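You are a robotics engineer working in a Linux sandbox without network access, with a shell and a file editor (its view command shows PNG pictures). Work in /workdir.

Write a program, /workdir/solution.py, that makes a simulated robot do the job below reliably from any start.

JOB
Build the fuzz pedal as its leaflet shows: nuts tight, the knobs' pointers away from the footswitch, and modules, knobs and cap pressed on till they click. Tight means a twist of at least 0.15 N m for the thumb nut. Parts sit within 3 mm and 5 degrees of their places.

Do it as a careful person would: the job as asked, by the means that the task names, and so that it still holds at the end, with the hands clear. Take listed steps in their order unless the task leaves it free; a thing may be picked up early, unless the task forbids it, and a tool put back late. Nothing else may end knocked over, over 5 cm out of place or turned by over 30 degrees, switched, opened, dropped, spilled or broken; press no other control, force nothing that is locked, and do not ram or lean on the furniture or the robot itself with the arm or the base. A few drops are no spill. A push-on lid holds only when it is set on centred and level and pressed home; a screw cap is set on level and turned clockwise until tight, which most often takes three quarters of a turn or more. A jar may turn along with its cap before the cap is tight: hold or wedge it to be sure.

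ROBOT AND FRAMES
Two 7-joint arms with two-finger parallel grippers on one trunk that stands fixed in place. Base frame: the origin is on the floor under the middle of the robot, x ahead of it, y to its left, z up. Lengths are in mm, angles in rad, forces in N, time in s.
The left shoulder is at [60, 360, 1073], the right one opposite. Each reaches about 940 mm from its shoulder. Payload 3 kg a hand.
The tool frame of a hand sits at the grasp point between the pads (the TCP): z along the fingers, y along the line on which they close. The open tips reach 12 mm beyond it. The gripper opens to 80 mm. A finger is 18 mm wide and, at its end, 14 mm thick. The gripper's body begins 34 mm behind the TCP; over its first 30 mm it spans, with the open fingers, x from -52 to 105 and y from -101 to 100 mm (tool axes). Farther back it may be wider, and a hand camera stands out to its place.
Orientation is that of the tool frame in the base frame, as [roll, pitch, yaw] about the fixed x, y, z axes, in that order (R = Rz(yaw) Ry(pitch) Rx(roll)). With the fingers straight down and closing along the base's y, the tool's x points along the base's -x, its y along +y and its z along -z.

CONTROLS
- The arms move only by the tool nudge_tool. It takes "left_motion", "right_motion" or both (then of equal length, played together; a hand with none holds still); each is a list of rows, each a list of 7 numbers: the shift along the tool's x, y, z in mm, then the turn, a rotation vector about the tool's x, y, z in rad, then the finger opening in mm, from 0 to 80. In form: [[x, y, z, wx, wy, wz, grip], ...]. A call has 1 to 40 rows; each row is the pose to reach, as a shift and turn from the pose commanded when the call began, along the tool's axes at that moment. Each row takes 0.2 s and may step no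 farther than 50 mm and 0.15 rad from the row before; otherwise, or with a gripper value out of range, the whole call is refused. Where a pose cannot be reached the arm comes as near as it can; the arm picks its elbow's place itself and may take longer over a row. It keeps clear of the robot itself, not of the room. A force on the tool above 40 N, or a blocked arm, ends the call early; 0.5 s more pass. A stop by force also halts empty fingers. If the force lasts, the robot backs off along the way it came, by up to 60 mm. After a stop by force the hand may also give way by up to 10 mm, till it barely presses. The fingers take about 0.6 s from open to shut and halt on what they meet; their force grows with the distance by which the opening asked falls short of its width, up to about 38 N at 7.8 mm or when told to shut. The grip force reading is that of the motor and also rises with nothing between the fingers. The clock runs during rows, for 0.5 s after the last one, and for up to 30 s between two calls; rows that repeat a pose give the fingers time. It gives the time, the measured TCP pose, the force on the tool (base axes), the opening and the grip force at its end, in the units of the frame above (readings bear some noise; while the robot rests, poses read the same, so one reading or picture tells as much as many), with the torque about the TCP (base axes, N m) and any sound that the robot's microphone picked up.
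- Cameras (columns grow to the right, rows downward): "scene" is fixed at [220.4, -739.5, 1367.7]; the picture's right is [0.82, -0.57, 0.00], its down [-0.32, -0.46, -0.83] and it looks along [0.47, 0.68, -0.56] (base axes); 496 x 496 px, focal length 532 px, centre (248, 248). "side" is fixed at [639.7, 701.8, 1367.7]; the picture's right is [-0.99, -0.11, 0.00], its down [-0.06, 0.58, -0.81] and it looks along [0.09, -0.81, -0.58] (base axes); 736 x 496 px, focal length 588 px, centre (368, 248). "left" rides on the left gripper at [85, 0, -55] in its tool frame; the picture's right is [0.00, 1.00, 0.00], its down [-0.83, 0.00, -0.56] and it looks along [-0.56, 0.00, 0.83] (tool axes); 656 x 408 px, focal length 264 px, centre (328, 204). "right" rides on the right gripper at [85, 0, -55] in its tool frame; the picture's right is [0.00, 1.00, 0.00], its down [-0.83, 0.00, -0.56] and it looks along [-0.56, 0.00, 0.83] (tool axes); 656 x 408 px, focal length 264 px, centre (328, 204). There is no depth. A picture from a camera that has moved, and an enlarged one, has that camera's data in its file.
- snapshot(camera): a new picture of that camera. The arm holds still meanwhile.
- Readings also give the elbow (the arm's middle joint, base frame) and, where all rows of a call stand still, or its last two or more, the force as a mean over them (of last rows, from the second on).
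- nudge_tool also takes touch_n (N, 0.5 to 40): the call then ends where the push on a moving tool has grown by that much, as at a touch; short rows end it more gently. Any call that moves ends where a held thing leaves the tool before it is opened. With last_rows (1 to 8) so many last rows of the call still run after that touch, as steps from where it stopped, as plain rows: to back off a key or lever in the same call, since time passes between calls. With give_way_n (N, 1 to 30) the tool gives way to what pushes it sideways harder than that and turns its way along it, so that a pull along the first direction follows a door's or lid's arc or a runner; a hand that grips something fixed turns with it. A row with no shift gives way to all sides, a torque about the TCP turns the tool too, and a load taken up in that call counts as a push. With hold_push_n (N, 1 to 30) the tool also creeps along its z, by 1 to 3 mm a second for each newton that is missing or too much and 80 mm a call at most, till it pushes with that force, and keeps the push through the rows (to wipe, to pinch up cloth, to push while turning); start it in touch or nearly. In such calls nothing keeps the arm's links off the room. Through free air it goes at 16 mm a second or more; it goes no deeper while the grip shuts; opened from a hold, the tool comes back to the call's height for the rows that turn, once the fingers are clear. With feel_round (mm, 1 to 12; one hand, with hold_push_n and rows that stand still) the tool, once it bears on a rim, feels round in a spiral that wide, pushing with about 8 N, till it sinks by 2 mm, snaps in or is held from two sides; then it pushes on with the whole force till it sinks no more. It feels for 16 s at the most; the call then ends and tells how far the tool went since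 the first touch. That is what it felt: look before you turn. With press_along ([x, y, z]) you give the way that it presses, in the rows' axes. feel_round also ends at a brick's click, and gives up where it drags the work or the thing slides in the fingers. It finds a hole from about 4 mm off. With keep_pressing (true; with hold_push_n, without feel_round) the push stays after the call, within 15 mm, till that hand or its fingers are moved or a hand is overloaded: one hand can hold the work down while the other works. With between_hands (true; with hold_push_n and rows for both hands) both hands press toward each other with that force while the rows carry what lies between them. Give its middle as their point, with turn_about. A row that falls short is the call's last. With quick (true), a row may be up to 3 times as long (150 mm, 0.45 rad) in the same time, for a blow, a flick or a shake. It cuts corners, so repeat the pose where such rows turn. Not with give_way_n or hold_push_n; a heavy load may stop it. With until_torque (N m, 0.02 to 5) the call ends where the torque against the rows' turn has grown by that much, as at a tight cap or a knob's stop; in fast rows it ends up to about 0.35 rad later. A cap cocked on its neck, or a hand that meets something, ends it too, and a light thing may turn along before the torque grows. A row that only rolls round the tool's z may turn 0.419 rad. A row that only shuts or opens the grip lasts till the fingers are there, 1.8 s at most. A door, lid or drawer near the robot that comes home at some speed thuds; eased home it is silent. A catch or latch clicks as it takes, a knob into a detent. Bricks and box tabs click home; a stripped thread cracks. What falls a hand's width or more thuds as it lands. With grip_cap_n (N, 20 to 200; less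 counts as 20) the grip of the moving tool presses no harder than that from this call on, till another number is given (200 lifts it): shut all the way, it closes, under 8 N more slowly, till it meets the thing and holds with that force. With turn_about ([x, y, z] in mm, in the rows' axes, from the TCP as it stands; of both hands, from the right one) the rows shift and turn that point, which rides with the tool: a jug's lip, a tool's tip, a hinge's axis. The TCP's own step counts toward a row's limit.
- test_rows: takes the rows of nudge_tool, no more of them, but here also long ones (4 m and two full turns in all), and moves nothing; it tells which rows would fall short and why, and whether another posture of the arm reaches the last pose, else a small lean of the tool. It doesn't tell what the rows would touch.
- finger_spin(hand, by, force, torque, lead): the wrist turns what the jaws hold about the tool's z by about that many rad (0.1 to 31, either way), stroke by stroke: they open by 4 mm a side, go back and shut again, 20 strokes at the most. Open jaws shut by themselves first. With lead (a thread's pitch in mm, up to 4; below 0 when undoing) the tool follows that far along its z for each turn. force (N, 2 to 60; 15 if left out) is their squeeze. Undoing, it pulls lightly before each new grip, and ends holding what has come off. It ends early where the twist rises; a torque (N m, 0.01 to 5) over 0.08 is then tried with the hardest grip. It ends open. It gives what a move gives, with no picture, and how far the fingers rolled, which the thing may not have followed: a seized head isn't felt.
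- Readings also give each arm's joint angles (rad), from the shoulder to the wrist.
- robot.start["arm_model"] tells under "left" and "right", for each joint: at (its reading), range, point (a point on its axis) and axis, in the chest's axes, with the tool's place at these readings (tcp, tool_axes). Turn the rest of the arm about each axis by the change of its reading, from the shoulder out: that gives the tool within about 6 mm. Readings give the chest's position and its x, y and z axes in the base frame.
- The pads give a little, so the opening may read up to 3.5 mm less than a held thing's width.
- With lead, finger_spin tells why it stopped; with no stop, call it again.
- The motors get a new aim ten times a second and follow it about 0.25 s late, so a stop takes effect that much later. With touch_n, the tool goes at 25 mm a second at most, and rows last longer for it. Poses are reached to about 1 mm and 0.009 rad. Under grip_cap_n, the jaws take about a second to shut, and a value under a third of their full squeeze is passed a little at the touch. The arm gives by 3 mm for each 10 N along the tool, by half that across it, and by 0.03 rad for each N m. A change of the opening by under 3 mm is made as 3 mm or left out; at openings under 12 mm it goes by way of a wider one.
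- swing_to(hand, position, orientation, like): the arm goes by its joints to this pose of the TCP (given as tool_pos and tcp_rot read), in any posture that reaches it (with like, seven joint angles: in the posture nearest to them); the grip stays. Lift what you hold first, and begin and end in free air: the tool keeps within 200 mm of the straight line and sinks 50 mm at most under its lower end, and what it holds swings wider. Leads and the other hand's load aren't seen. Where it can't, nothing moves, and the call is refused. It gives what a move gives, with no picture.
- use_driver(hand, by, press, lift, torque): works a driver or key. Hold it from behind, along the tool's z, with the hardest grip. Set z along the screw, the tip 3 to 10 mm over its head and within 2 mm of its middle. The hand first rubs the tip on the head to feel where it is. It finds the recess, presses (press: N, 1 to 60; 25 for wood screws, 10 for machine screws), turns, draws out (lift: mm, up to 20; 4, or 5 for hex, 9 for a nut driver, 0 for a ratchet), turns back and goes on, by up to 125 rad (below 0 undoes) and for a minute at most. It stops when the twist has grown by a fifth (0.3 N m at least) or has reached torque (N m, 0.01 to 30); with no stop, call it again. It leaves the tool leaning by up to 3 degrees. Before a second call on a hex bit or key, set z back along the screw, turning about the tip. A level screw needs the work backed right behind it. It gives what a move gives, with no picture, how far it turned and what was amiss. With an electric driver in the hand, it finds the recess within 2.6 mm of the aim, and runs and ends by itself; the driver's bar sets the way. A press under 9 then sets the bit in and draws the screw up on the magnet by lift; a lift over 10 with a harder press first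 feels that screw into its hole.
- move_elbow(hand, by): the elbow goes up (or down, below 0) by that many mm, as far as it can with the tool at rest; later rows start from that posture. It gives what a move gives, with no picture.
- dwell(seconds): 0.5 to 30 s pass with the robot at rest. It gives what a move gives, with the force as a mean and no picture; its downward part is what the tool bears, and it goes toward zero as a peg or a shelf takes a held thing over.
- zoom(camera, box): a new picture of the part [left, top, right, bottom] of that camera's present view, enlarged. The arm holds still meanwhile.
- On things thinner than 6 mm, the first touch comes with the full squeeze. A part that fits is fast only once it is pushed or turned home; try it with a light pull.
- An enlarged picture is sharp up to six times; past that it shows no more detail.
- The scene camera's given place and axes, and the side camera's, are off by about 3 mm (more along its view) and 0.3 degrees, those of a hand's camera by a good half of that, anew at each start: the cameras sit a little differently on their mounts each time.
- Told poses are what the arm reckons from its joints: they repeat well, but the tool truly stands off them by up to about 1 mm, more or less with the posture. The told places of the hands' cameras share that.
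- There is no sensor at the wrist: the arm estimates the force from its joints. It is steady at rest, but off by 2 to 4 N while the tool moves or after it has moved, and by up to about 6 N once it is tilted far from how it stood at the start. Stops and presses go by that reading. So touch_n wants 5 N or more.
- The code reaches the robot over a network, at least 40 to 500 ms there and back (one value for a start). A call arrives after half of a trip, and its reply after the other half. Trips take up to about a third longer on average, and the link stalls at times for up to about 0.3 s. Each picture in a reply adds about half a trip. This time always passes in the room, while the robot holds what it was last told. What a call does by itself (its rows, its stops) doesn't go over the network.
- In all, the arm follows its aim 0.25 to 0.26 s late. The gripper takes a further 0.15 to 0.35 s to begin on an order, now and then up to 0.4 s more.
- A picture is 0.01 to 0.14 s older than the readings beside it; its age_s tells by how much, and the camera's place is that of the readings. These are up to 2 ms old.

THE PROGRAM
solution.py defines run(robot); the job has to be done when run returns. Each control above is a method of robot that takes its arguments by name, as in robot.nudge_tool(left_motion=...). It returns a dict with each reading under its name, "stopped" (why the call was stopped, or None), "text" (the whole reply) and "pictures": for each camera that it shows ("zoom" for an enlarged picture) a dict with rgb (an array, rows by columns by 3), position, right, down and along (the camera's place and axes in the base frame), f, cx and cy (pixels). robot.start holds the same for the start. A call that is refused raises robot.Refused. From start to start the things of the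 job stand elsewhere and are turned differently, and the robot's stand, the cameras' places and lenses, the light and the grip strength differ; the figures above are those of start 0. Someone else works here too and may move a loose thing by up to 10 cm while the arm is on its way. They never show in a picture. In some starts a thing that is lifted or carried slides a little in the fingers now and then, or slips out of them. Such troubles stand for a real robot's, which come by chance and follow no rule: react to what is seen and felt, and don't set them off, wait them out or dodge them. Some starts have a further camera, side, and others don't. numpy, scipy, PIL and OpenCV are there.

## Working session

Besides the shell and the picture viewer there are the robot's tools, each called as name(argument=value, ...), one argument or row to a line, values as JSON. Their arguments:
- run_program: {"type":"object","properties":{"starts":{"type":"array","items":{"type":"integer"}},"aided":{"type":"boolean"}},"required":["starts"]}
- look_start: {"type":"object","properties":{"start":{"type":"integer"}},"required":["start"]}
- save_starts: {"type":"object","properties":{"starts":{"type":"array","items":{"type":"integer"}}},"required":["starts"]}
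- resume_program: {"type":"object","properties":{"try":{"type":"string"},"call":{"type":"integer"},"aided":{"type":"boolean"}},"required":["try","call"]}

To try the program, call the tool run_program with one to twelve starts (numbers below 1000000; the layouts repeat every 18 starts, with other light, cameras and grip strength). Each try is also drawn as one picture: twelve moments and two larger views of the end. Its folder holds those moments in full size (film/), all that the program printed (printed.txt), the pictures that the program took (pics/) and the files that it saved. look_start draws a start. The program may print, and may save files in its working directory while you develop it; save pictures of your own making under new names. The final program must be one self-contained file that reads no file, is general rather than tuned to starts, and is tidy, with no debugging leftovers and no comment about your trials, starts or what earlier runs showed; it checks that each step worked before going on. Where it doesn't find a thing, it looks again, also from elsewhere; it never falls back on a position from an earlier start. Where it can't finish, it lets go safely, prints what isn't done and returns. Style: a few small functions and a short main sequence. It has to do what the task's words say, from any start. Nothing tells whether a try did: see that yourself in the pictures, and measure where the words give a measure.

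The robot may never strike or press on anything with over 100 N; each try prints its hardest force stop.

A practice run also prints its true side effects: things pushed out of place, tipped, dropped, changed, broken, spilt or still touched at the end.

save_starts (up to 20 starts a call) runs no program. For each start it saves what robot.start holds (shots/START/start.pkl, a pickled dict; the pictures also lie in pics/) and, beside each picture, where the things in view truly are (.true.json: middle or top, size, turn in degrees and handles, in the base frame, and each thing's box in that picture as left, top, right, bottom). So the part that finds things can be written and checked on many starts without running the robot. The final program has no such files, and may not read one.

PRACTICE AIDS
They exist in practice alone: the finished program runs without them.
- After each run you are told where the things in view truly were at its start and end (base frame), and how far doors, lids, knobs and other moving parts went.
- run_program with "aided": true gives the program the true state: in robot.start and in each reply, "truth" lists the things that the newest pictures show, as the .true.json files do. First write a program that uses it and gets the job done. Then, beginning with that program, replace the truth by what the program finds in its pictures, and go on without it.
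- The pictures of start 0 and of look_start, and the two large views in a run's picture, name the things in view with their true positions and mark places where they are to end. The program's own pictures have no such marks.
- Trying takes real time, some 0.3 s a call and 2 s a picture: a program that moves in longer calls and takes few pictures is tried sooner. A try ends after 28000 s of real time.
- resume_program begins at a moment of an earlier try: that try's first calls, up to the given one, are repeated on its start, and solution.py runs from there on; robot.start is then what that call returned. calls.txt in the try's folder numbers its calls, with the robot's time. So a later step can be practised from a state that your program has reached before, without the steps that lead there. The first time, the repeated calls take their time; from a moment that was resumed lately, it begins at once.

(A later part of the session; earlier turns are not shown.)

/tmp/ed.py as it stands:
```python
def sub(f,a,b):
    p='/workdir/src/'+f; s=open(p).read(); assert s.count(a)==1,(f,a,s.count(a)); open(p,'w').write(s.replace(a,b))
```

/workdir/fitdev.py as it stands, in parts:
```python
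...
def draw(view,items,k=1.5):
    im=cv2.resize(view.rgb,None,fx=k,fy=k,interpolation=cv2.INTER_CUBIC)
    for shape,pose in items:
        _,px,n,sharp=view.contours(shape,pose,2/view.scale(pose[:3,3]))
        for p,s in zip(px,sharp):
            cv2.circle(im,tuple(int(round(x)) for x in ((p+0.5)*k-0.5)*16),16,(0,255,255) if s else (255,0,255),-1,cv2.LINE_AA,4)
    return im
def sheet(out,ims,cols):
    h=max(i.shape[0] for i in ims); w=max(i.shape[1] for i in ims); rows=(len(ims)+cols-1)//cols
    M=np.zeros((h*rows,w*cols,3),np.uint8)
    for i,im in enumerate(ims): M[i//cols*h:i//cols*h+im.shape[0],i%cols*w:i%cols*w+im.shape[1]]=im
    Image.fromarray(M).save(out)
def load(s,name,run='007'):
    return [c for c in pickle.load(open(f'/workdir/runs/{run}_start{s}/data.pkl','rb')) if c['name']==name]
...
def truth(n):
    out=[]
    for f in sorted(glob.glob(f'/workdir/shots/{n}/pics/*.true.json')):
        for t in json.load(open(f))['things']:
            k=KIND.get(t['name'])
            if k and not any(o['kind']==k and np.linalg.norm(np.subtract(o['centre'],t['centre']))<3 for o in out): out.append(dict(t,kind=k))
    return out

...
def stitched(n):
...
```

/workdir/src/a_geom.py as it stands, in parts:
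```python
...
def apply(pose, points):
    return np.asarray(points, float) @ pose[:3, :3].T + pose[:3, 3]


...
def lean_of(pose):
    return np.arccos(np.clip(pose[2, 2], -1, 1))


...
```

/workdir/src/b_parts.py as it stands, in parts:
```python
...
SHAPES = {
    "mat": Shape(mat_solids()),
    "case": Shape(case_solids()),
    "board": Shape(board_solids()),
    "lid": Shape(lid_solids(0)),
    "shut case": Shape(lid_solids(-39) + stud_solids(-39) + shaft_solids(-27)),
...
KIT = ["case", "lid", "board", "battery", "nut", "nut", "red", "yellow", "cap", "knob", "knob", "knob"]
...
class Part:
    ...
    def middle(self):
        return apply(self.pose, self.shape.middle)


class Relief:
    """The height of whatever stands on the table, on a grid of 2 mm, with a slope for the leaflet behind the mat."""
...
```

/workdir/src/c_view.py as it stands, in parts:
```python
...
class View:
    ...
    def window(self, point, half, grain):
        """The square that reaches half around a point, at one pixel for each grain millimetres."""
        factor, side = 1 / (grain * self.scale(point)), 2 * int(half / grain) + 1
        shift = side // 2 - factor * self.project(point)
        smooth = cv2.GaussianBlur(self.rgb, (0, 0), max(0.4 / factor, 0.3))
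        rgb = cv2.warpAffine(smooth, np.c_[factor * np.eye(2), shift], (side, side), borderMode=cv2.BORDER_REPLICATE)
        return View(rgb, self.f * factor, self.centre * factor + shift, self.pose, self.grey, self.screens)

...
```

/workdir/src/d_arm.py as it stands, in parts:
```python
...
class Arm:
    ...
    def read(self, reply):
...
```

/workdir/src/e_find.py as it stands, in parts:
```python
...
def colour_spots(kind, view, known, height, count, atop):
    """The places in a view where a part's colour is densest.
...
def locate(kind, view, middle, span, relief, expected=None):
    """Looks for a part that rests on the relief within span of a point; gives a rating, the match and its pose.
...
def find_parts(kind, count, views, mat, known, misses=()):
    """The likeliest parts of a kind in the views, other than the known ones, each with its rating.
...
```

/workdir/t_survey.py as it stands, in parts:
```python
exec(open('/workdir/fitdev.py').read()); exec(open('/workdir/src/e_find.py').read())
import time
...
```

```bash
cd /workdir; cat fitdev.py; diff src_bak4/c_view.py src/c_view.py; diff src_bak4/e_find.py src/e_find.py; diff src_bak4/b_parts.py src/b_parts.py
```

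```text
import pickle, sys
from PIL import Image
exec(open('/workdir/src/a_geom.py').read()); exec(open('/workdir/src/b_parts.py').read()); exec(open('/workdir/src/c_view.py').read())
np.set_printoptions(precision=2, suppress=True, linewidth=170)
_a=np.radians(34.25)
MOUNT=np.eye(4); MOUNT[:3,:3]=np.array([[0,1,0],[-np.cos(_a),0,-np.sin(_a)],[-np.sin(_a),0,np.cos(_a)]]).T; MOUNT[:3,3]=[85,0,-55]
def campose(c):
    T=np.eye(4); T[:3,:3]=Rotation.from_matrix(np.array([c['right'],c['down'],c['along']]).T).as_matrix(); T[:3,3]=c['position']; return T
def draw(view,items,k=1.5):
    im=cv2.resize(view.rgb,None,fx=k,fy=k,interpolation=cv2.INTER_CUBIC)
    for shape,pose in items:
        _,px,n,sharp=view.contours(shape,pose,2/view.scale(pose[:3,3]))
        for p,s in zip(px,sharp):
            cv2.circle(im,tuple(int(round(x)) for x in ((p+0.5)*k-0.5)*16),16,(0,255,255) if s else (255,0,255),-1,cv2.LINE_AA,4)
    return im
def sheet(out,ims,cols):
    h=max(i.shape[0] for i in ims); w=max(i.shape[1] for i in ims); rows=(len(ims)+cols-1)//cols
    M=np.zeros((h*rows,w*cols,3),np.uint8)
    for i,im in enumerate(ims): M[i//cols*h:i//cols*h+im.shape[0],i%cols*w:i%cols*w+im.shape[1]]=im
    Image.fromarray(M).save(out)
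def load(s,name,run='007'):
    return [c for c in pickle.load(open(f'/workdir/runs/{run}_start{s}/data.pkl','rb')) if c['name']==name]
def survey(n):
    D=pickle.load(open(f'/workdir/runs/{"009" if n<9 else "010"}_start{n+18}/data.pkl','rb'))
    for c in D: c['rgb']=cv2.imdecode(c['rgb'],1)
    return D
import json, glob
KIND={'nine volt battery':'battery','circuit board':'board','pedal lid':'lid','red clipping module':'red','yellow clipping module':'yellow','thumb nut':'nut','pedal knob':'knob','footswitch cap':'cap','pedal board':'mat','pedal case':'case'}
def truth(n):
    out=[]
    for f in sorted(glob.glob(f'/workdir/shots/{n}/pics/*.true.json')):
        for t in json.load(open(f))['things']:
            k=KIND.get(t['name'])
            if k and not any(o['kind']==k and np.linalg.norm(np.subtract(o['centre'],t['centre']))<3 for o in out): out.append(dict(t,kind=k))
    return out

def mkview(c,grey=np.array([60.,60,48]),pose=None): return View(c['rgb'],c['f'],(c['cx']-.5,c['cy']-.5),campose(c) if pose is None else pose,grey)
def stitched(n):
    D=survey(n); out=[]
    for h in ('left','right'):
        t=[c for c in D if c['name']=='tile' and c['hand']==h]; w=[c for c in D if c['name']=='wide' and c['hand']==h][0]['rgb']
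        for c,(u,v) in zip(t,((88,30),(88,180),(328,30),(328,180))): c['rgb']=(c['rgb']*(w[v:v+150,u:u+240].mean((0,1))/c['rgb'].mean((0,1)))).clip(0,255).astype(np.uint8)
        rgb=np.vstack([np.hstack([t[0]['rgb'][:,:-2],t[2]['rgb'][:,1:]]),np.hstack([t[1]['rgb'][:,:-2],t[3]['rgb'][:,1:]])])
        v=mkview(dict(t[0],rgb=rgb))
        g=np.array([[x,y,748] for x in range(590,920,10) for y in range(-250,250,10)]); px=v.project(g)[v.shows(g)].round().astype(int)
        S=cv2.blur(rgb,(5,5))[px[:,1],px[:,0]].astype(float); r=S[:,0]/(S[:,2]+1)
        v.grey=S[np.abs(r-np.percentile(r,35))<0.15].mean(0); out.append(v)
    return out
163,165c163,166
<         rating = self.mean(ways, pixels) + 0.6 * self.mean(colours, view.project(apply(pose, patches)))
<         shift = np.array(np.unravel_index(rating.argmax(), rating.shape))[::-1] - self.slide
<         return rating.max(), shifted(pose, view.ground(view.project(centre) + shift, centre[2]) - centre)
---
>         edges, colours = self.mean(ways, pixels), self.mean(colours, view.project(apply(pose, patches)))
>         best = np.unravel_index((edges + 0.25 * colours).argmax(), edges.shape)
>         place = view.ground(view.project(centre) + best[::-1] - self.slide, centre[2])
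>         return edges[best] + 0.6 * colours[best], shifted(pose, place - centre)
170,171c171,172
<     def leaders(self, poses):
<         """The few best rated poses that differ in their turn."""
---
>     def leaders(self, poses, count):
>         """The few best rated poses that differ in their turn, and the best one that has its ends swapped."""
173,174c174,175
<         for rating, pose in rated:
<             if rating > rated[0][0] - 0.1 and all(angle_between(pose, other) > 0.6 for _, other in kept):
---
>         for rating, pose in takewhile(lambda entry: entry[0] > rated[0][0] - count / 30 and len(kept) < count, rated):
>             if all(angle_between(pose, other) > 1.8 / count for _, other in kept):
176c177,178
<         return kept[:3]
---
>         swapped = [entry for entry in rated if lean_of(inverse(entry[1]) @ rated[0][1]) > 2.8]
>         return kept + swapped[:1]
50,54c50,66
< def locate(kind, view, middle, span, relief):
<     """Looks for a part that rests on the relief within span of a point; gives a rating, the match and its pose."""
<     def fitted(rating, pose, uneven):
<         pose, match = fit(shape, pose, [view], spread_on(uneven), max(2.0, shape.radius / 20))
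<         return rating + match - uneven * 3 / shape.radius, match, pose
---
> def bore_merit(kind, pose, view):
>     """Positive where a bore that faces the camera is seen, negative where it is missing."""
>     if kind not in BORES or len(view.contours(BORES[kind], pose)[0]) < 8:
>         return 0
>     _, match = fit(BORES[kind], pose, [view], [0.3] * 3 + [0.01] * 3, 0.8)
>     return min(match - 0.4, 0.2) * min(1.5, 3 * abs(unit(view.eye - pose[:3, 3]) @ pose[:3, 2]))
> 
> 
> def locate(kind, view, middle, span, relief, expected=None):
>     """Looks for a part that rests on the relief within span of a point; gives a rating, the match and its pose.
> 
>     A small part is sought more thoroughly where it is expected in a certain pose."""
>     def add(guesses, uneven):
>         for rating, pose in guesses:
>             pose, match = fit(shape, pose, [view], spread_on(uneven), max(2.0, shape.radius / 20))
>             end = bore_merit(kind, pose, view) if thorough else -0.1 * (lean_of(pose) > 2)
>             options.append((rating + match + end - uneven * 3 / shape.radius, match, pose))
56c68,72
<     shape = SHAPES[kind]
---
>     def best():
>         return max(options, key=lambda option: option[0])
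> 
>     shape, options = SHAPES[kind], []
>     thorough = expected is not None and shape.radius < 30
58,63c74,81
<     middle = view.ground(view.project(middle), ground + shape.middle[2])
<     search = Search(shape, view, middle, span)
<     flats = search.leaders(resting(shape, rest, middle - shape.middle[2] * UP) for rest in RESTS[kind])
<     options = [fitted(*flat, False) for flat in flats]
<     for rating, pose in flats:
<         if is_uneven(shape, pose, relief) and max(match for _, match, _ in options) < 0.78:
---
>     place = view.ground(view.project(middle), ground + shape.middle[2]) - shape.middle[2] * UP
>     search = Search(shape, view, place + shape.middle[2] * UP, span)
>     flats = search.leaders((resting(shape, rest, place) for rest in RESTS[kind]), 16 if thorough else 3)
>     add(flats, False)
>     if expected is not None:
>         add([search.rate(expected)], is_uneven(shape, expected, relief))
>     for rating, pose in flats[:3]:
>         if best()[1] < 0.78 and is_uneven(shape, pose, relief):
65,66c83,86
<             options += [fitted(*option, True) for option in (propped, search.climb(*propped), search.climb(rating, pose))]
<     return max(options, key=lambda option: option[0])
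---
>             add([propped, search.climb(*propped), search.climb(rating, pose)], True)
>     if thorough and best()[1] < (0.85 if is_uneven(shape, best()[2], relief) else 0.6):
>         add(search.leaders((resting(shape, turn, place) for turn in spun(LEANS, *RESTS[kind])), 8), True)
>     return best()
105c125
<     for rating, pose in sorted(options, key=lambda option: 0.2 * lean_of(option[1]) - option[0]):
---
>     for rating, pose in sorted(options, key=lambda option: 0.3 * np.sin(lean_of(option[1])) - option[0]):
74c74,75
<     "nut": Shape([rod(0, 0, 12.55, (4, 13), "yellow", sides=12), rod(0, 0, 5, (0, 4), None), hole(0, 0, 2.8, 13)]),
---
>     "nut": Shape([rod(0, 0, 12.55, (4, 13), "yellow", sides=12), rod(0, 0, 7, (0, 4), None),
>                   hole(0, 0, 2.8, 13), hole(0, 0, 2.8, 0, -1)]),
77c78
<     "cap": Shape([rod(0, 0, 12.05, (0, 13.2), "pale", 1.0)]),
---
>     "cap": Shape([rod(0, 0, 12.05, (0, 13), "pale", 1.0), hole(0, 0, 3.7, 0, -1)]),
78a80,82
> # The mouths of the bores, by which the ends of a round part are told apart.
> BORES = {kind: Shape([solid for solid in SHAPES[kind].solids if solid.flat and not solid.colour])
>          for kind in ("nut", "knob", "cap")}
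100,104c104,117
< UPRIGHT, LYING, EDGEWAYS = frame(), frame(turn=(0, np.pi / 2, 0)), frame(turn=(np.pi / 2, 0, 0))
< MODULE_RESTS = [spin @ rest for spin in spins(12, 2) for rest in (LYING, UPRIGHT, EDGEWAYS)]
< RESTS = {"case": spins(90), "lid": spins(90), "board": spins(72), "battery": spins(48),
<          "red": MODULE_RESTS, "yellow": MODULE_RESTS, "nut": spins(2, 12), "cap": spins(1),
<          "knob": spins(24) + [spin @ LYING @ roll for spin in spins(24) for roll in spins(3)]}
---
> def spun(turns, *rests):
>     return [turn @ rest for turn, rest in product(turns, rests)]
> 
> 
> UPRIGHT, LYING, INVERTED, _ = QUARTERS = [frame(turn=(0, i * np.pi / 2, 0)) for i in range(4)]
> EDGEWAYS = frame(turn=(np.pi / 2, 0, 0))
> MODULE_RESTS = spun(spins(12, 2), LYING, UPRIGHT, EDGEWAYS)
> # The ways in which a part may lie on the table.
> RESTS = {"case": spins(90), "lid": spins(90), "board": spins(72), "red": MODULE_RESTS, "yellow": MODULE_RESTS,
>          "battery": spun(spins(48), UPRIGHT, EDGEWAYS) + spun(spins(12, 2), *QUARTERS[1::2]),
>          "nut": spun(spins(3, 12), UPRIGHT, INVERTED) + spun(spins(24), LYING),
>          "knob": [INVERTED] + spun(spins(24), UPRIGHT, *spun([LYING], *spins(3))),
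>          "cap": [UPRIGHT, INVERTED] + spun(spins(24), frame(turn=(0, np.radians(85), 0)))}
> LEANS = [frame(turn=lean * spin[:3, 0]) for lean, count in ((0.25, 6), (0.5, 12), (0.75, 12)) for spin in spins(count)]
106,107c119
< FLIP = frame((0, 0, 19), (0, np.pi, 0))
< MODULE_TWINS = spins(2) + [spin @ FLIP for spin in spins(2)]
---
> MODULE_TWINS = spun(spins(2), UPRIGHT, frame((0, 0, 19), (0, np.pi, 0)))
130a143,146
> 
>     @property
>     def inverted(self):
>         return all((self.pose @ end)[2, 2] < -0.5 for end in self.ends)
```

```bash
cd /workdir; sed 's#/workdir/src/#/workdir/src_bak4/#g' fitdev.py > /tmp/fitdev4.py; sed -e 's#/workdir/fitdev.py#/tmp/fitdev4.py#; s#/workdir/src/#/workdir/src_bak4/#g; s#v/found#/tmp/found#' t_survey.py > /tmp/t_survey4.py; (python /tmp/t_survey4.py 0 1 2 3 4 5 6 7 8 > o1.txt & python /tmp/t_survey4.py 9 10 11 12 13 14 15 16 17 > o2.txt; wait); cat o1.txt o2.txt | sed 's/.*batt/batt/'
```

```text
batt 2.24 BAD(e2 dy0 lean10/0) [0.95] nut 2.07 1.94 [1.23] red 2.15 yell 2.34 [1.53] cap 1.82 [1.12] knob 2.24 1.71 1.60 [1.46] 13s
batt 2.02 [0.93] nut 2.15 2.03 [1.24] red 2.26 yell 2.36 cap 1.87 [1.18] knob 2.07 1.94 1.62 [1.31] 17s
batt 2.04 [1.01] nut 2.45 2.09 [1.26] red 2.16 yell 2.07 BAD(e1 dy-5 lean85/90) cap 1.89 [1.19] knob 2.00 BAD(e2 dy13 lean0/0) 1.85 1.72 [1.17] 15s
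batt 1.84 nut 1.91 1.91 [1.46] red 2.17 yell 2.02 cap 1.70 [1.17] knob 2.06 1.86 1.53 [1.26] 13s
batt 2.13 [0.93] nut 2.12 2.00 [1.45] red 2.32 yell 2.25 cap 1.80 [1.16] knob 1.96 1.89 1.66 [1.05] 13s
batt 2.08 nut 2.10 2.08 [1.51] red 2.28 yell 2.23 cap 1.92 [1.17] knob 2.02 1.67 1.61 [1.06] 14s
batt 2.04 [0.92] nut 2.12 2.05 [1.31] red 2.36 yell 2.06 cap 2.00 [1.15] knob 1.99 1.63 1.61 [1.27] 14s
batt 2.13 nut 1.91 1.86 [1.35] red 2.29 yell 2.30 cap 1.65 [1.16] knob 1.89 1.84 1.60 [1.48] 12s
batt 2.20 nut 1.88 1.83 [1.49] red 2.33 yell 2.26 cap 1.70 [1.16] knob 1.96 1.93 1.82 [1.20] 13s
batt 2.12 [0.92] nut 2.01 1.98 [1.34] red 2.32 yell 2.21 cap 1.93 [1.16] knob 1.75 1.47 1.70 [1.36] 18s
batt 2.10 [0.90] nut 1.90 BAD(e6 dy-93 lean0/0) 1.88 [1.26] red 2.31 BAD(e7 dy179 lean90/90) yell 2.16 [1.50] cap 1.73 [1.19] knob 1.88 1.79 1.40 [1.44] 15s
batt 2.10 [1.02] nut 1.98 1.85 [1.37] red 2.28 yell 2.06 cap 1.91 [1.17] knob 1.90 1.83 1.70 [1.01] 16s
batt 2.05 [1.01] nut 2.02 1.98 [1.28] red 2.31 yell 2.28 cap 2.00 [1.18] knob 2.06 2.05 1.98 [1.07] 14s
batt 2.00 nut 1.99 1.78 [1.42] red 2.34 yell 2.36 cap 1.93 [1.20] knob 2.16 BAD(e5 dy14 lean0/0) 1.76 1.35 [1.60] 15s
batt 2.11 [0.91] nut 1.99 1.93 [1.31] red 2.32 yell 2.08 cap 1.97 [1.18] knob 2.06 2.04 1.60 [1.44] 14s
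batt 2.08 nut 2.01 2.00 [1.31] red 2.22 yell 2.25 cap 1.99 [1.14] knob 2.01 1.94 1.79 [1.14] 17s
batt 2.02 nut 2.24 1.88 [1.38] red 2.15 yell 2.20 cap 2.01 [1.15] knob 2.00 1.73 1.62 [1.43] 12s
batt 2.13 nut 2.18 1.90 [1.41] red 2.17 yell 2.29 cap 1.70 [1.19] knob 1.82 1.74 1.62 [1.38] 15s
```

```bash
cd /workdir; cat > /tmp/d.py <<'E'
exec(open('/workdir/fitdev.py').read()); exec(open('/workdir/src/e_find.py').read())
n=int(sys.argv[1]); views=stitched(n); T=truth(n)
for t in T:
    if t['kind']=='knob': print(t['centre'],t['tilt'],t['yaw'])
mp,ps=pickle.load(open(f'v/found{n}.pkl','rb')); mat=Part('mat',mp); known=[Part(k,p) for k,p in ps if k!='knob']
relief=Relief(mat,known); ims=[]
for view in views:
    for spot in colour_spots('knob',view,known,mp[2,3],7,False):
        r,m,p=locate('knob',view,spot,10,relief)
        print(view.eye[1].round(),spot.round(),f'{r:.2f} {m:.2f}',apply(p,SHAPES['knob'].middle).round(),np.degrees(lean_of(p)).round())
        w=view.window(spot,30,0.3); ims.append(draw(w,[(SHAPES['knob'],p)],1))
sheet('v/a.png',ims,7)
E
python /tmp/d.py 9
```

```text
[687.0, -193.0, 756.0] 0 -53.0
[620.0, -218.0, 756.0] 0 -27.0
[697.0, -453.0, 749.0] 87 180.0
241.0 [625. 263. 755.] 1.37 0.33 [630. 271. 756.] 90.0
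241.0 [697. 259. 755.] 1.09 0.44 [694. 267. 756.] 90.0
241.0 [542.  75. 755.] 0.94 0.10 [530.  81. 748.] 90.0
241.0 [813. 249. 755.] 1.03 0.17 [806. 250. 756.] 90.0
241.0 [558.  39. 755.] 0.95 0.14 [556.  30. 748.] 90.0
241.0 [558.  73. 755.] 0.92 0.26 [555.  68. 748.] 90.0
241.0 [558. 396. 755.] 0.84 0.26 [556. 401. 748.] 90.0
-240.0 [ 625. -223.  755.] 1.72 0.68 [ 618. -219.  755.] 0.0
-240.0 [ 692. -200.  755.] 1.47 0.48 [ 685. -194.  755.] 0.0
-240.0 [ 679. -191.  755.] 1.46 0.47 [ 685. -194.  755.] 0.0
-240.0 [ 547. -408.  755.] 1.07 0.36 [ 536. -415.  748.] 90.0
-240.0 [ 694. -453.  755.] 1.35 0.45 [ 694. -454.  748.] 90.0
-240.0 [ 611. -216.  755.] 1.72 0.69 [ 618. -219.  755.] 0.0
-240.0 [ 649. -120.  755.] 0.85 0.20 [ 648. -117.  755.] 0.0
```

View /workdir/v/a.png

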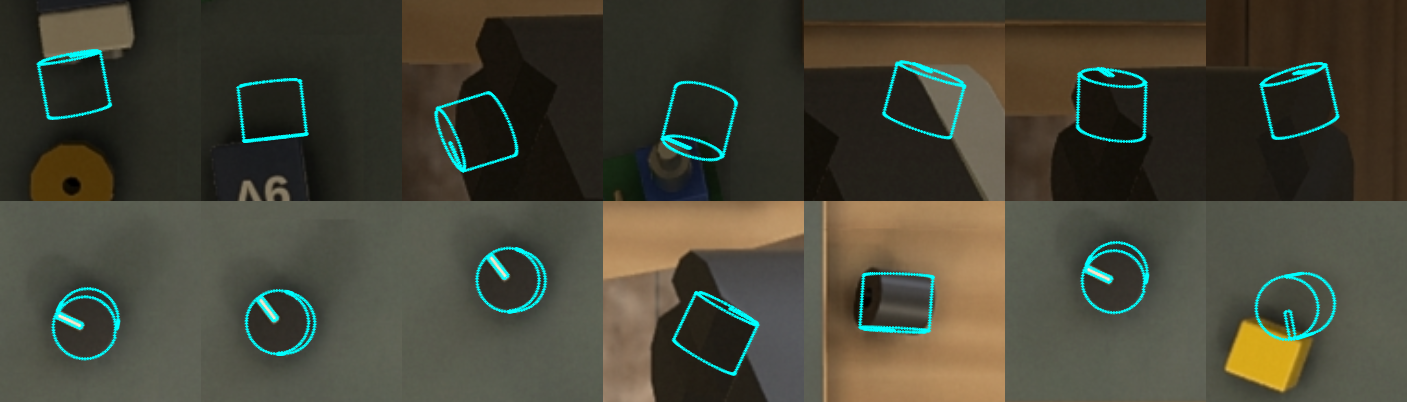

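```bash
cd /workdir; python - <<'E'
exec(open('/tmp/ed.py').read())
sub('e_find.py',"""    thorough = expected is not None and shape.radius < 30
""","""    small = shape.radius < 30
    thorough = small and expected is not None
""")
sub('e_find.py',"16 if thorough else 3)","16 if small else 3)")
E
(python t_survey.py 0 1 2 3 4 5 6 7 8 > o1.txt & python t_survey.py 9 10 11 12 13 14 15 16 17 > o2.txt; wait); cat o1.txt o2.txt | sed 's/.*batt/batt/'
```

```text
batt 2.24 BAD(e2 dy0 lean10/0) [0.95] nut 2.06 2.00 [1.35] red 2.15 yell 2.34 [1.52] cap 1.81 [1.56] knob 2.24 1.72 1.67 [1.46] 19s
batt 2.02 [0.94] nut 2.16 2.04 [1.42] red 2.26 yell 2.36 cap 1.80 [1.55] knob 2.07 1.96 1.63 [1.35] 20s
batt 2.04 [1.70] nut 2.45 2.13 [1.38] red 2.16 yell 2.07 BAD(e1 dy-5 lean85/90) cap 1.89 [1.28] knob 2.08 1.84 1.72 [1.50] 17s
batt 1.84 nut 1.93 1.93 [1.46] red 2.17 yell 2.02 cap 1.70 [1.61] knob 2.04 1.86 1.54 [1.36] 16s
batt 2.13 [1.07] nut 2.12 1.96 [1.46] red 2.32 yell 2.28 cap 1.79 [1.59] knob 1.96 1.88 1.68 [1.38] 16s
batt 2.06 nut 2.12 2.12 [1.61] red 2.28 yell 2.23 cap 1.98 [1.62] knob 2.02 1.71 1.57 [1.11] 18s
batt 2.04 [0.92] nut 2.10 2.02 [1.39] red 2.36 yell 2.06 cap 1.99 [1.59] knob 2.02 1.64 1.61 [1.41] 17s
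batt 2.13 nut 1.90 1.89 [1.53] red 2.29 yell 2.30 cap 1.67 [1.17] knob 1.93 1.78 1.59 [1.48] 15s
batt 2.21 nut 1.94 1.90 [1.48] red 2.33 yell 2.29 cap 1.65 [1.60] knob 2.04 1.90 1.92 [1.12] 18s
batt 2.12 [0.94] nut 2.04 2.03 [1.43] red 2.32 yell 2.21 cap 1.87 [1.58] knob 1.72 1.47 1.63 [1.38] 23s
batt 2.10 [1.68] nut 1.98 1.87 [1.43] red 2.31 BAD(e7 dy179 lean90/90) yell 2.16 cap 1.69 [1.59] knob 1.88 1.80 1.40 [1.45] 19s
batt 2.10 [0.95] nut 1.95 1.91 [1.42] red 2.28 yell 2.06 cap 1.96 [1.60] knob 1.90 1.83 1.71 [1.05] 18s
batt 2.05 [1.01] nut 2.02 1.97 [1.37] red 2.31 yell 2.28 cap 1.97 [1.25] knob 2.09 2.08 2.00 [1.16] 16s
batt 2.00 nut 2.00 1.82 [1.46] red 2.34 yell 2.36 cap 1.90 [1.57] knob 2.20 BAD(e6 dy14 lean0/0) 1.74 1.35 [1.55] 19s
batt 2.11 [1.04] nut 2.00 1.93 [1.40] red 2.32 yell 2.08 cap 1.97 [1.60] knob 2.07 2.01 1.58 [1.44] 18s
batt 2.08 nut 2.01 2.00 [1.50] red 2.22 yell 2.25 cap 2.00 [1.59] knob 2.03 1.95 1.78 [1.15] 19s
batt 2.02 nut 2.26 1.98 [1.54] red 2.15 yell 2.20 cap 1.89 [1.62] knob 2.00 1.76 1.61 [1.37] 16s
batt 2.13 nut 2.18 1.96 [1.43] red 2.17 yell 2.29 cap 1.68 [1.62] knob 1.81 1.74 1.63 [1.35] 20s
```

```bash
cd /workdir; cat > /tmp/d.py <<'E'
exec(open('/workdir/fitdev.py').read()); exec(open('/workdir/src/e_find.py').read())
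ims=[]
for n,kind in [(3,'cap'),(8,'cap'),(17,'cap'),(13,'knob'),(10,'knob'),(7,'knob'),(5,'nut'),(2,'battery'),(2,'knob'),(0,'knob')]:
    views=stitched(n); T=truth(n)
    mp,ps=pickle.load(open(f'v/found{n}.pkl','rb')); mat=Part('mat',mp); order=list(dict.fromkeys(KIT)); known=[Part(k,p) for k,p in ps if order.index(k)<order.index(kind)]
    k=KIT.count(kind); got=find_parts(kind,k,views,mat,known)
    for r,p in got[k-1:k+1]:
        view=views[int(p.middle[1]<0)]; w=view.window(p.middle,45,0.45); im=draw(w,[(p.shape,p.pose)],1); cv2.putText(im,f'L{n} {r:.2f}',(3,14),0,0.5,(255,255,255)); ims.append(im)
sheet('v/a.png',ims,8)
E
python /tmp/d.py 9
```

```text
(no output)
```

View /workdir/v/a.png

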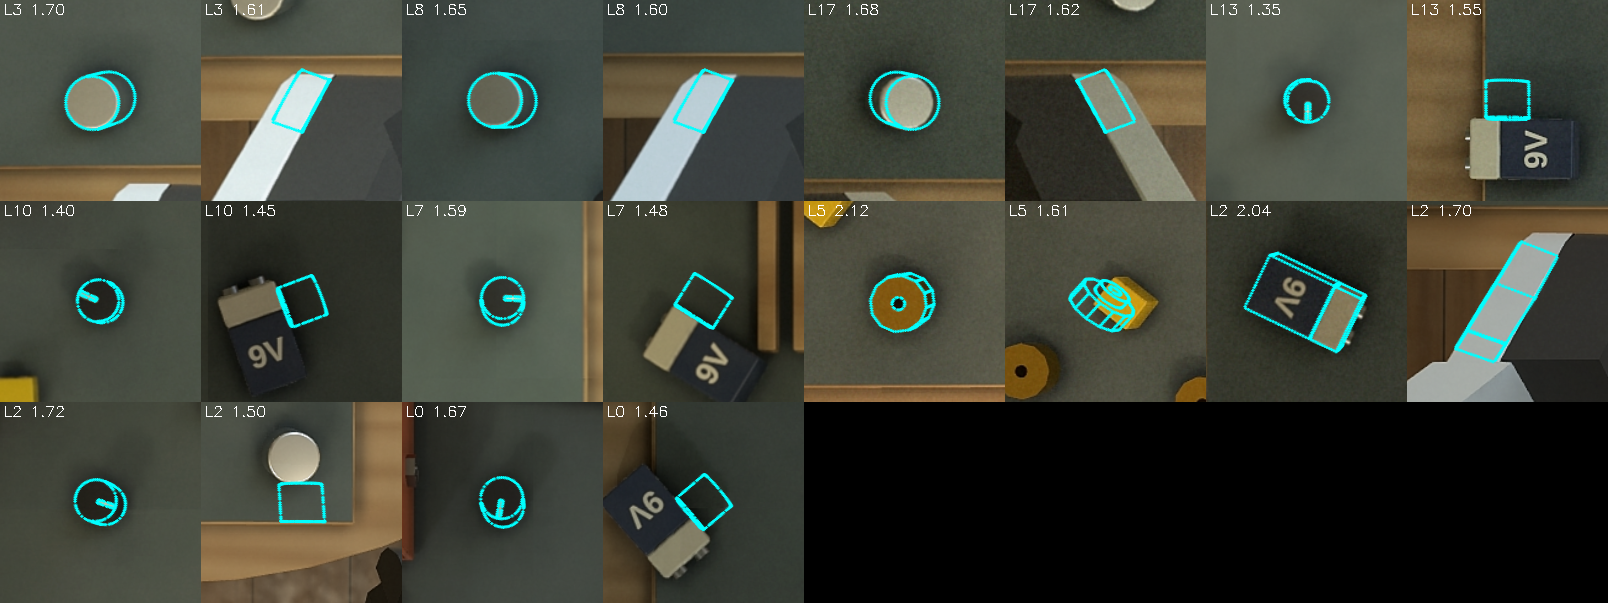

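```bash
cd /workdir; ls runs | tail -18; cat lg.sh; grep -n "TAKE\|TOOK\|NO WAY\|TROUBLE\|INSERTED\|EXP\|RESTORED" runs/043*/log.txt | cut -c1-170 | head -60; grep -n snapshot runs/042_start57/calls.txt; cat force.txt 2>/dev/null
```

```text
040_start41
041_start41
042_start54
042_start55
042_start56
042_start57
042_start58
042_start59
042_start60
042_start61
042_start62
042_start63
042_start64
042_start65
043_start57
043_start61
044_start20
044_start26
#!/bin/bash
# lg.sh run from to [width]
awk -v a=$2 -v b=$3 '{n=substr($1,2)+0} n>=a && n<=b' runs/$1/log.txt | cut -c1-${4:-210} | sed -E "s/ +/ /g; s/\[ /[/g; s/ \]/]/g; s/\{'touch_n': ([0-9]+)\}/t\1/; s/stopped in row ([0-9]+) \((left|right) hand\):/r\1/"
runs/043_start57/log.txt:18:[16 17s] TAKE nut [711.63 -31.87 753.83]
runs/043_start57/log.txt:29:[26 54s] TOOK right w 24.2 cost 0.02 tilt 0.00 aside [ 707.61 -114.86  747.01] yaw 60.0 lean 0.0
runs/043_start57/log.txt:37:[33 66s] TAKE cap [610.19  -7.89 752.93]
runs/043_start57/log.txt:46:[41 78s] TOOK right w 24.1 cost 0.01 tilt 0.01 aside [ 662.61 -114.76  747.01] yaw -0.0 lean 0.0
runs/043_start57/log.txt:54:[48 89s] TAKE red [630.41 137.76 754.03]
runs/043_start57/log.txt:63:[56 103s] TOOK right w 16 cost 1.56 tilt 0.42 aside [603.07  95.37 747.01] yaw -60.0 lean 0.0
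runs/043_start57/log.txt:72:[64 119s] TAKE case [808.67  34.34 775.88]
runs/043_start57/log.txt:83:[74 138s] TOOK left w 3.2 cost 0.01 tilt 0.00 final
runs/043_start57/log.txt:89:[78 148s] TAKE battery [697.72 376.3  755.36]
runs/043_start57/log.txt:98:[86 160s] TOOK left w 26.4 cost 0.05 tilt 0.00 final
runs/043_start57/log.txt:110:[97 177s] INSERTED battery [ 0.16 -0.22 -0.52] yaw 0.1 lean 0.1
runs/043_start57/log.txt:117:[102 183s] TAKE board [854.22 342.17 776.15]
runs/043_start57/log.txt:127:[111 199s] TOOK left w 18 cost 0.17 tilt 0.12 final
runs/043_start57/log.txt:139:[122 219s] INSERTED board [ 0.1   0.49 -0.16] yaw -0.1 lean 0.1
runs/043_start57/log.txt:146:[127 224s] TAKE red [603.07  95.37 756.51]
runs/043_start57/log.txt:155:[135 237s] TOOK left w 16 cost 0.04 tilt 0.01 final
runs/043_start57/log.txt:168:[147 259s] INSERTED red [-3.05  1.77 -1.68] yaw 0.1 lean 0.3
runs/043_start57/log.txt:180:[158 282s] TAKE red [723.3  200.1  753.06]
runs/043_start57/log.txt:189:[166 294s] TOOK left w 16 cost 1.54 tilt 0.42 aside [723.3  200.1  766.01] yaw 0.0 lean 180.0
runs/043_start57/log.txt:197:[173 307s] TAKE red [723.3  200.1  756.51]
runs/043_start57/log.txt:206:[181 318s] TOOK left w 16 cost 0.06 tilt 0.00 final
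runs/043_start57/log.txt:218:[192 334s] INSERTED red [-0.49 -0.79 -0.83] yaw -0.3 lean 0.3
runs/043_start57/log.txt:223:[195 342s] TAKE yellow [727.19 261.12 754.29]
runs/043_start57/log.txt:232:[203 354s] TOOK left w 16 cost 1.69 tilt 0.43 aside [723.44 260.1  747.01] yaw 90.0 lean 0.0
runs/043_start57/log.txt:240:[210 367s] TAKE yellow [723.44 260.1  756.51]
runs/043_start57/log.txt:249:[218 378s] TOOK left w 16 cost 0.06 tilt 0.00 final
runs/043_start57/log.txt:261:[229 395s] INSERTED yellow [-0.33 -0.47 -0.34] yaw 0.2 lean 0.1
runs/043_start57/log.txt:273:[240 419s] TAKE yellow [618.27 185.34 753.06]
runs/043_start57/log.txt:282:[248 430s] TOOK left w 16 cost 1.54 tilt 0.43 aside [618.27 185.34 766.01] yaw 0.0 lean 180.0
runs/043_start57/log.txt:290:[255 443s] TAKE yellow [618.27 185.34 756.51]
runs/043_start57/log.txt:299:[263 453s] TOOK left w 16 cost 0.05 tilt 0.02 final
runs/043_start57/log.txt:311:[274 470s] INSERTED yellow [ 0.82  0.29 -0.93] yaw 0.2 lean 0.1
runs/043_start57/log.txt:316:[277 477s] TAKE lid [ 816.49 -183.72  764.5 ]
runs/043_start57/log.txt:327:[288 497s] TOOK right w 40 cost 0.29 tilt 0.00 final
runs/043_start57/log.txt:339:[299 517s] INSERTED lid [0.33 0.08 0.35] yaw -0.1 lean 0.1
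runs/043_start57/log.txt:346:[304 522s] TAKE nut [611.25 -92.4  752.84]
runs/043_start57/log.txt:355:[312 533s] TOOK right w 24.2 cost 0.03 tilt 0.00 final
runs/043_start57/log.txt:367:[323 548s] INSERTED nut [0.07 0.32 4.63] yaw 0.2 lean 0.3
runs/043_start57/log.txt:383:[337 626s] TAKE nut [ 707.61 -114.86  753.51]
runs/043_start57/log.txt:392:[345 637s] TOOK right w 24.2 cost 0.01 tilt 0.00 final
runs/043_start57/log.txt:404:[356 653s] INSERTED nut [-0.1  -0.11  4.83] yaw -0.1 lean 0.1
runs/043_start57/log.txt:421:[371 737s] TAKE knob [ 618.83 -160.91  756.51]
runs/043_start57/log.txt:432:[381 754s] TOOK left w 18.8 cost 0.05 tilt 0.01 final
runs/043_start57/log.txt:445:[393 780s] INSERTED knob [-1.78  0.87  1.42] yaw -0.0 lean 0.2
runs/043_start57/log.txt:453:[399 789s] TAKE knob [ 641.91 -288.29  756.05]
runs/043_start57/log.txt:464:[409 808s] TOOK right w 18.8 cost 0.09 tilt 0.01 final
runs/043_start57/log.txt:477:[421 828s] INSERTED knob [0.26 0.34 0.85] yaw 0.2 lean 0.1
runs/043_start57/log.txt:485:[427 837s] TAKE knob [ 642.8  -196.75  756.02]
runs/043_start57/log.txt:494:[435 849s] TOOK right w 18.8 cost 0.17 tilt 0.01 final
runs/043_start57/log.txt:507:[447 870s] INSERTED knob [-0.07  0.01  0.64] yaw -0.2 lean 0.1
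runs/043_start57/log.txt:515:[453 879s] TAKE cap [ 662.61 -114.76  753.61]
runs/043_start57/log.txt:524:[461 891s] TOOK right w 24.1 cost 0.02 tilt 0.00 final
runs/043_start57/log.txt:536:[472 907s] INSERTED cap [ 0.13  0.17 -0.51] yaw 0.1 lean 0.1
runs/043_start57/log.txt:541:[475 916s] TAKE lid [689.06   5.8  778.52]
runs/043_start57/log.txt:552:[485 933s] TOOK left w 40 cost 0.68 tilt 0.15 final
runs/043_start61/log.txt:18:[16 17s] TAKE lid [641.09  94.04 760.78]
runs/043_start61/log.txt:29:[26 54s] TOOK left w 10 cost 0.00 tilt 0.01 aside [648.66 204.69 748.28] yaw -90.0 lean 0.0
runs/043_start61/log.txt:37:[33 65s] TAKE yellow [678.38  -2.37 754.4 ]
runs/043_start61/log.txt:46:[41 77s] TOOK left w 16 cost 1.54 tilt 0.42 aside [753.78 279.52 748.28] yaw 90.0 lean 0.0
runs/043_start61/log.txt:54:[48 92s] TAKE cap [632.99 -33.91 754.97]
4:4 8.7 s snapshot
12:12 18.1 s snapshot
40:40 81.2 s snapshot
46:46 87.1 s snapshot
126:126 242.7 s snapshot
132:132 248.6 s snapshot
366:366 649.6 s snapshot
372:372 655.5 s snapshot
```

```bash
cd /workdir; for s in 20 26; do echo == $s; grep -n "TAKE\|TOOK\|NO WAY\|TROUBLE\|INSERTED\|EXP\|RESTORED" runs/044_start$s/log.txt | cut -c1-150 | head -90; done
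```

```text
== 20
18:[16 18s] TAKE nut [620.29 -59.53 753.45]
29:[25 56s] TOOK left w 24.2 cost 0.02 tilt 0.00 aside [603.3   90.34 748.03] yaw 30.0 lean 0.0
37:[32 69s] TAKE red [635.64 155.44 754.9 ]
46:[40 82s] TOOK left w 16 cost 1.54 tilt 0.43 aside [633.33 150.32 748.02] yaw -120.0 lean 0.0
55:[48 100s] TAKE case [808.59 -14.47 775.06]
67:[59 121s] TOOK right w 3.2 cost 0.04 tilt 0.01 final
72:[63 131s] TAKE nut [ 684.28 -250.67  753.76]
82:[71 145s] TOOK right w 24.2 cost 1.53 tilt 0.41 aside [ 678.14 -261.19  760.15] yaw 30.0 lean 90.0
90:[78 158s] EXP moved nut True -1.8325379599284897e-16
91:[78 158s] TAKE nut [ 678.14 -254.7   760.15]
95:[81 163s] NO WAY
96:[81 163s] EXP moved nut False -0.0017085990691432086
103:[87 180s] TAKE cap [ 612.32 -351.57  752.72]
113:[95 193s] TOOK right w 24.1 cost 1.69 tilt 0.42 aside [ 612.38 -362.97  759.97] yaw -15.0 lean 90.0
121:[102 206s] EXP moved cap True -1.5993181124592318e-16
122:[102 206s] TAKE cap [ 618.1  -359.67  759.97]
134:[113 224s] TOOK right w 24.1 cost 0.00 tilt 0.01 aside [ 623.78 -363.02  759.97] yaw 149.5 lean 90.0
142:[120 238s] EXP moved cap True -7.373249140084631e-20
143:[120 238s] TAKE cap [ 618.1  -359.67  759.97]
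151:[127 256s] TROUBLE the cap is not where it was attempt>move_aside>take>approach>look
171:[143 278s] TAKE battery [641.84 305.33 755.98]
181:[152 313s] TOOK left w 26.4 cost 0.08 tilt 0.01 final
194:[164 334s] INSERTED battery [-1.72  1.07  0.38] yaw -0.6 lean 0.0
201:[169 339s] TAKE board [787.92 345.54 769.75]
211:[178 355s] TOOK left w 18 cost 0.12 tilt 0.00 final
224:[190 379s] INSERTED board [-0.31  0.01 -0.03] yaw 0.2 lean 0.0
231:[195 385s] TAKE red [634.9  152.15 758.42]
240:[203 400s] TOOK left w 16 cost 0.07 tilt 0.00 final
252:[214 416s] INSERTED red [ 0.32 -0.4  -0.2 ] yaw 0.2 lean 0.2
265:[226 444s] TAKE red [618.34 180.33 754.07]
274:[234 456s] TOOK left w 16 cost 1.54 tilt 0.42 aside [618.34 180.33 767.02] yaw 0.0 lean 180.0
282:[241 470s] TAKE red [618.34 180.33 757.52]
292:[250 483s] TOOK left w 16 cost 0.04 tilt 0.01 final
304:[261 500s] INSERTED red [ 0.99 -0.05 -1.08] yaw -0.3 lean 0.3
309:[264 508s] TAKE yellow [750.27 202.75 759.29]
320:[274 524s] TOOK left w 19 cost 0.10 tilt 0.02 aside [732.16 206.71 754.07] yaw 157.9 lean 90.0
328:[281 536s] TAKE yellow [723.36 210.28 754.07]
337:[289 549s] TOOK left w 16 cost 1.54 tilt 0.43 aside [723.36 210.28 748.02] yaw 90.0 lean 0.0
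345:[296 564s] TAKE yellow [723.36 210.28 757.52]
355:[305 577s] TOOK left w 16 cost 0.21 tilt 0.00 final
367:[316 595s] INSERTED yellow [ 0.32  0.04 -0.14] yaw 0.0 lean 0.1
379:[327 623s] TAKE yellow [723.35 195.28 754.07]
388:[335 636s] TOOK left w 16 cost 1.53 tilt 0.42 aside [723.35 195.28 767.02] yaw 0.0 lean 180.0
396:[342 649s] TAKE yellow [723.35 195.28 757.52]
405:[350 660s] TOOK left w 16 cost 0.06 tilt 0.01 final
417:[361 678s] INSERTED yellow [ 0.39  0.66 -1.21] yaw 0.0 lean 0.3
423:[365 691s] TAKE lid [ 823.19 -259.97  765.19]
434:[375 709s] TOOK right w 10 cost 0.06 tilt 0.01 final
446:[386 729s] INSERTED lid [-0.    0.24 -0.4 ] yaw 0.3 lean 0.1
453:[391 734s] TAKE nut [603.51  89.27 754.52]
463:[399 749s] TOOK right w 24.2 cost 0.04 tilt 0.00 final
475:[410 766s] INSERTED nut [-0.05  0.57  5.12] yaw 0.2 lean 0.4
494:[427 856s] TAKE nut [ 679.55 -251.41  760.04]
503:[435 869s] TOOK right w 24.2 cost 0.00 tilt 0.00 aside [ 681.3  -260.38  760.15] yaw 119.0 lean 90.0
511:[442 882s] TAKE nut [ 678.14 -254.7   760.15]
522:[452 899s] TOOK right w 24.2 cost 1.59 tilt 0.42 aside [ 678.14 -254.7   748.03] yaw 150.0 lean 0.0
530:[459 913s] TAKE nut [ 678.14 -254.7   754.53]
540:[467 925s] TOOK right w 24.2 cost 0.02 tilt 0.01 final
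552:[478 941s] INSERTED nut [-0.01  0.24  5.33] yaw -0.2 lean 0.1
568:[492 1022s] TAKE knob [ 733.71 -379.14  756.81]
578:[500 1035s] TOOK right w 18.8 cost 0.14 tilt 0.01 final
591:[512 1057s] INSERTED knob [-1.75 -0.56  0.59] yaw 0.2 lean 0.3
599:[518 1066s] TAKE knob [ 610.61 -125.68  757.2 ]
609:[526 1080s] TOOK right w 18.8 cost 0.05 tilt 0.01 final
621:[537 1098s] INSERTED knob [0.15 0.54 0.84] yaw 0.2 lean 0.2
647:[561 1142s] TAKE knob [ 718.74 -141.55  757.23]
657:[569 1154s] TOOK right w 18.8 cost 0.07 tilt 0.01 final
669:[580 1173s] INSERTED knob [ 0.44 -0.25  0.52] yaw -0.1 lean 0.2
678:[587 1187s] TAKE cap [ 617.28 -359.15  759.33]
682:[590 1196s] TROUBLE the cap is not where it was attempt>mount>put_in>fetch>take>approach>look
701:[606 1218s] TAKE cap [533.25 483.61 746.65]
705:[609 1230s] TROUBLE the cap is not where it was attempt>mount>put_in>fetch>take>approach>look
723:[623 1245s] TAKE cap [ 617.4  -358.98  759.48]
728:[627 1262s] TROUBLE the cap is not where it was attempt>mount>put_in>fetch>take>approach>look
747:[643 1283s] TAKE cap [540.37   6.24 752.05]
751:[646 1296s] TROUBLE the cap is not where it was attempt>mount>put_in>fetch>take>approach>look
769:[660 1310s] TAKE cap [ 616.94 -358.83  759.11]
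774:[664 1327s] TROUBLE the cap is not where it was attempt>mount>put_in>fetch>take>approach>look
793:[679 1345s] TAKE cap [540.07  12.49 752.03]
797:[682 1358s] TROUBLE the cap is not where it was run>attempt
== 26
18:[16 16s] TAKE red [630.3   32.06 754.09]
29:[26 53s] TOOK right w 16 cost 1.68 tilt 0.42 aside [602.42 100.4  766.34] yaw 0.0 lean 180.0
37:[33 68s] TAKE yellow [695.02  31.58 753.44]
46:[41 80s] TOOK right w 16 cost 0.00 tilt 0.00 aside [ 692.69 -119.28  753.39] yaw 94.5 lean 90.0
54:[48 93s] TAKE cap [687.79 -31.62 753.71]
64:[56 104s] TOOK right w 24.1 cost 0.01 tilt 0.01 aside [602.01 -79.6  747.35] yaw -60.0 lean 0.0
72:[63 117s] TAKE case [808.41  85.2  776.2 ]
83:[73 134s] TOOK left w 3.2 cost 0.01 tilt 0.00 final
88:[77 144s] TAKE nut [608.8  175.09 753.93]
98:[85 157s] TOOK left w 24.2 cost 1.54 tilt 0.43 aside [596.96 172.15 759.46] yaw 120.0 lean 90.0
106:[92 173s] EXP moved nut True -2.1466361395139526e-16
107:[92 173s] TAKE nut [602.58 175.4  759.46]
118:[102 206s] NO WAY
119:[102 206s] EXP moved nut False -0.0009572675043009764
126:[108 227s] TAKE cap [602.01 -79.6  753.95]
138:[118 263s] TOOK right w 24.1 cost 1.69 tilt 0.43 aside [ 598.65 -103.89  759.29] yaw -120.0 lean 90.0
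146:[125 277s] EXP moved cap True -1.8325379599284897e-16
147:[125 277s] TAKE cap [ 601.94 -109.6   759.29]
153:[130 289s] TROUBLE the cap is not where it was attempt>move_aside>take>approach>look
172:[144 303s] TAKE battery [650.29 438.32 755.09]
183:[154 340s] TOOK left w 26.4 cost 0.02 tilt 0.01 final
195:[165 357s] INSERTED battery [ 0.67 -0.3  -0.79] yaw -0.1 lean 0.1
202:[170 363s] TAKE board [762.67 396.22 769.32]
212:[179 377s] TOOK left w 18 cost 0.04 tilt 0.00 final
224:[190 396s] INSERTED board [ 0.04 -0.55 -0.4 ] yaw -0.2 lean 0.1
231:[195 400s] TAKE red [600.79 103.24 757.23]
240:[203 413s] TOOK left w 16 cost 0.04 tilt 0.01 final
252:[214 429s] INSERTED red [-0.63  0.07  1.02] yaw 0.2 lean 0.3
257:[217 435s] TAKE yellow [ 691.94 -110.61  755.01]
268:[227 451s] TOOK right w 16 cost 1.84 tilt 0.42 aside [ 661.91 -124.74  766.34] yaw 0.0 lean 180.0
277:[235 468s] TAKE yellow [ 661.91 -124.74  756.84]
288:[245 485s] TOOK right w 16 cost 0.06 tilt 0.01 final
300:[256 502s] INSERTED yellow [0.34 0.06 0.5 ] yaw -0.0 lean 0.1
312:[267 524s] TAKE yellow [ 706.77 -184.84  753.39]
321:[275 536s] TOOK right w 16 cost 2.13 tilt 0.43 aside [ 706.77 -184.84  747.34] yaw -60.0 lean 0.0
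329:[282 548s] TAKE yellow [ 706.77 -184.84  756.84]
338:[290 559s] TOOK right w 16 cost 0.36 tilt 0.01 final
350:[301 576s] INSERTED yellow [0.35 0.44 0.54] yaw -0.1 lean 0.1
355:[304 583s] TAKE lid [ 800.82 -166.56  769.18]
364:[312 594s] TOOK right w 10 cost 0.06 tilt 0.00 final
376:[323 612s] INSERTED lid [-0.55  0.04  0.9 ] yaw 0.1 lean 0.2
383:[328 617s] TAKE nut [846.94 230.23 753.53]
395:[338 635s] TOOK left w 24.2 cost 0.30 tilt 0.15 aside [752.79 265.06 747.35] yaw -0.0 lean 0.0
403:[345 646s] TAKE nut [752.79 265.06 753.85]
413:[353 656s] TOOK left w 24.2 cost 0.01 tilt 0.01 final
425:[364 671s] INSERTED nut [-0.2   0.18  5.93] yaw -0.2 lean 0.3
444:[381 762s] TAKE nut [606.74 176.67 758.9 ]
453:[389 775s] TOOK left w 24.2 cost 1.53 tilt 0.43 aside [602.58 175.4  747.35] yaw -150.0 lean 0.0
462:[397 792s] TAKE nut [602.58 175.4  753.85]
472:[405 803s] TOOK left w 24.2 cost 0.02 tilt 0.00 final
484:[416 818s] INSERTED nut [ 0.18 -0.25  5.69] yaw -0.1 lean 0.3
501:[431 897s] TAKE knob [ 609.13 -150.58  756.31]
511:[439 908s] TOOK left w 18.8 cost 0.06 tilt 0.01 final
523:[450 926s] INSERTED knob [0.39 0.24 2.38] yaw 0.1 lean 0.4
531:[456 934s] TAKE knob [640.06 -84.61 755.91]
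541:[464 948s] TOOK left w 18.8 cost 0.19 tilt 0.01 final
555:[477 969s] INSERTED knob [0.32 0.39 1.69] yaw -0.0 lean 0.4
564:[484 982s] TAKE knob [ 696.12 -300.89  748.05]
580:[497 1012s] TROUBLE the knob is not where it was attempt>mount>put_in>fetch>take>approach>look
600:[513 1033s] TAKE knob [617.73  60.04 756.35]
605:[517 1058s] NO WAY
606:[517 1058s] TAKE knob [640.44  80.97 756.02]
609:[519 1064s] TROUBLE the knob is not where it was attempt>mount>put_in>fetch>take>approach>look
627:[533 1078s] TAKE knob [ 598.58 -108.9   756.74]
631:[536 1092s] TROUBLE the knob is not where it was attempt>mount>put_in>fetch>take>approach>look
649:[550 1105s] TAKE knob [617.11 -11.32 756.72]
654:[554 1128s] TROUBLE the knob is not where it was attempt>mount>put_in>fetch>take>approach>look
673:[569 1146s] TAKE knob [616.28  44.89 756.29]
678:[573 1170s] TROUBLE the knob is not where it was attempt>mount>put_in>fetch>take>approach>look
697:[588 1188s] TAKE knob [615.53 -25.28 756.63]
702:[592 1207s] TROUBLE the knob is not where it was run>attempt
```

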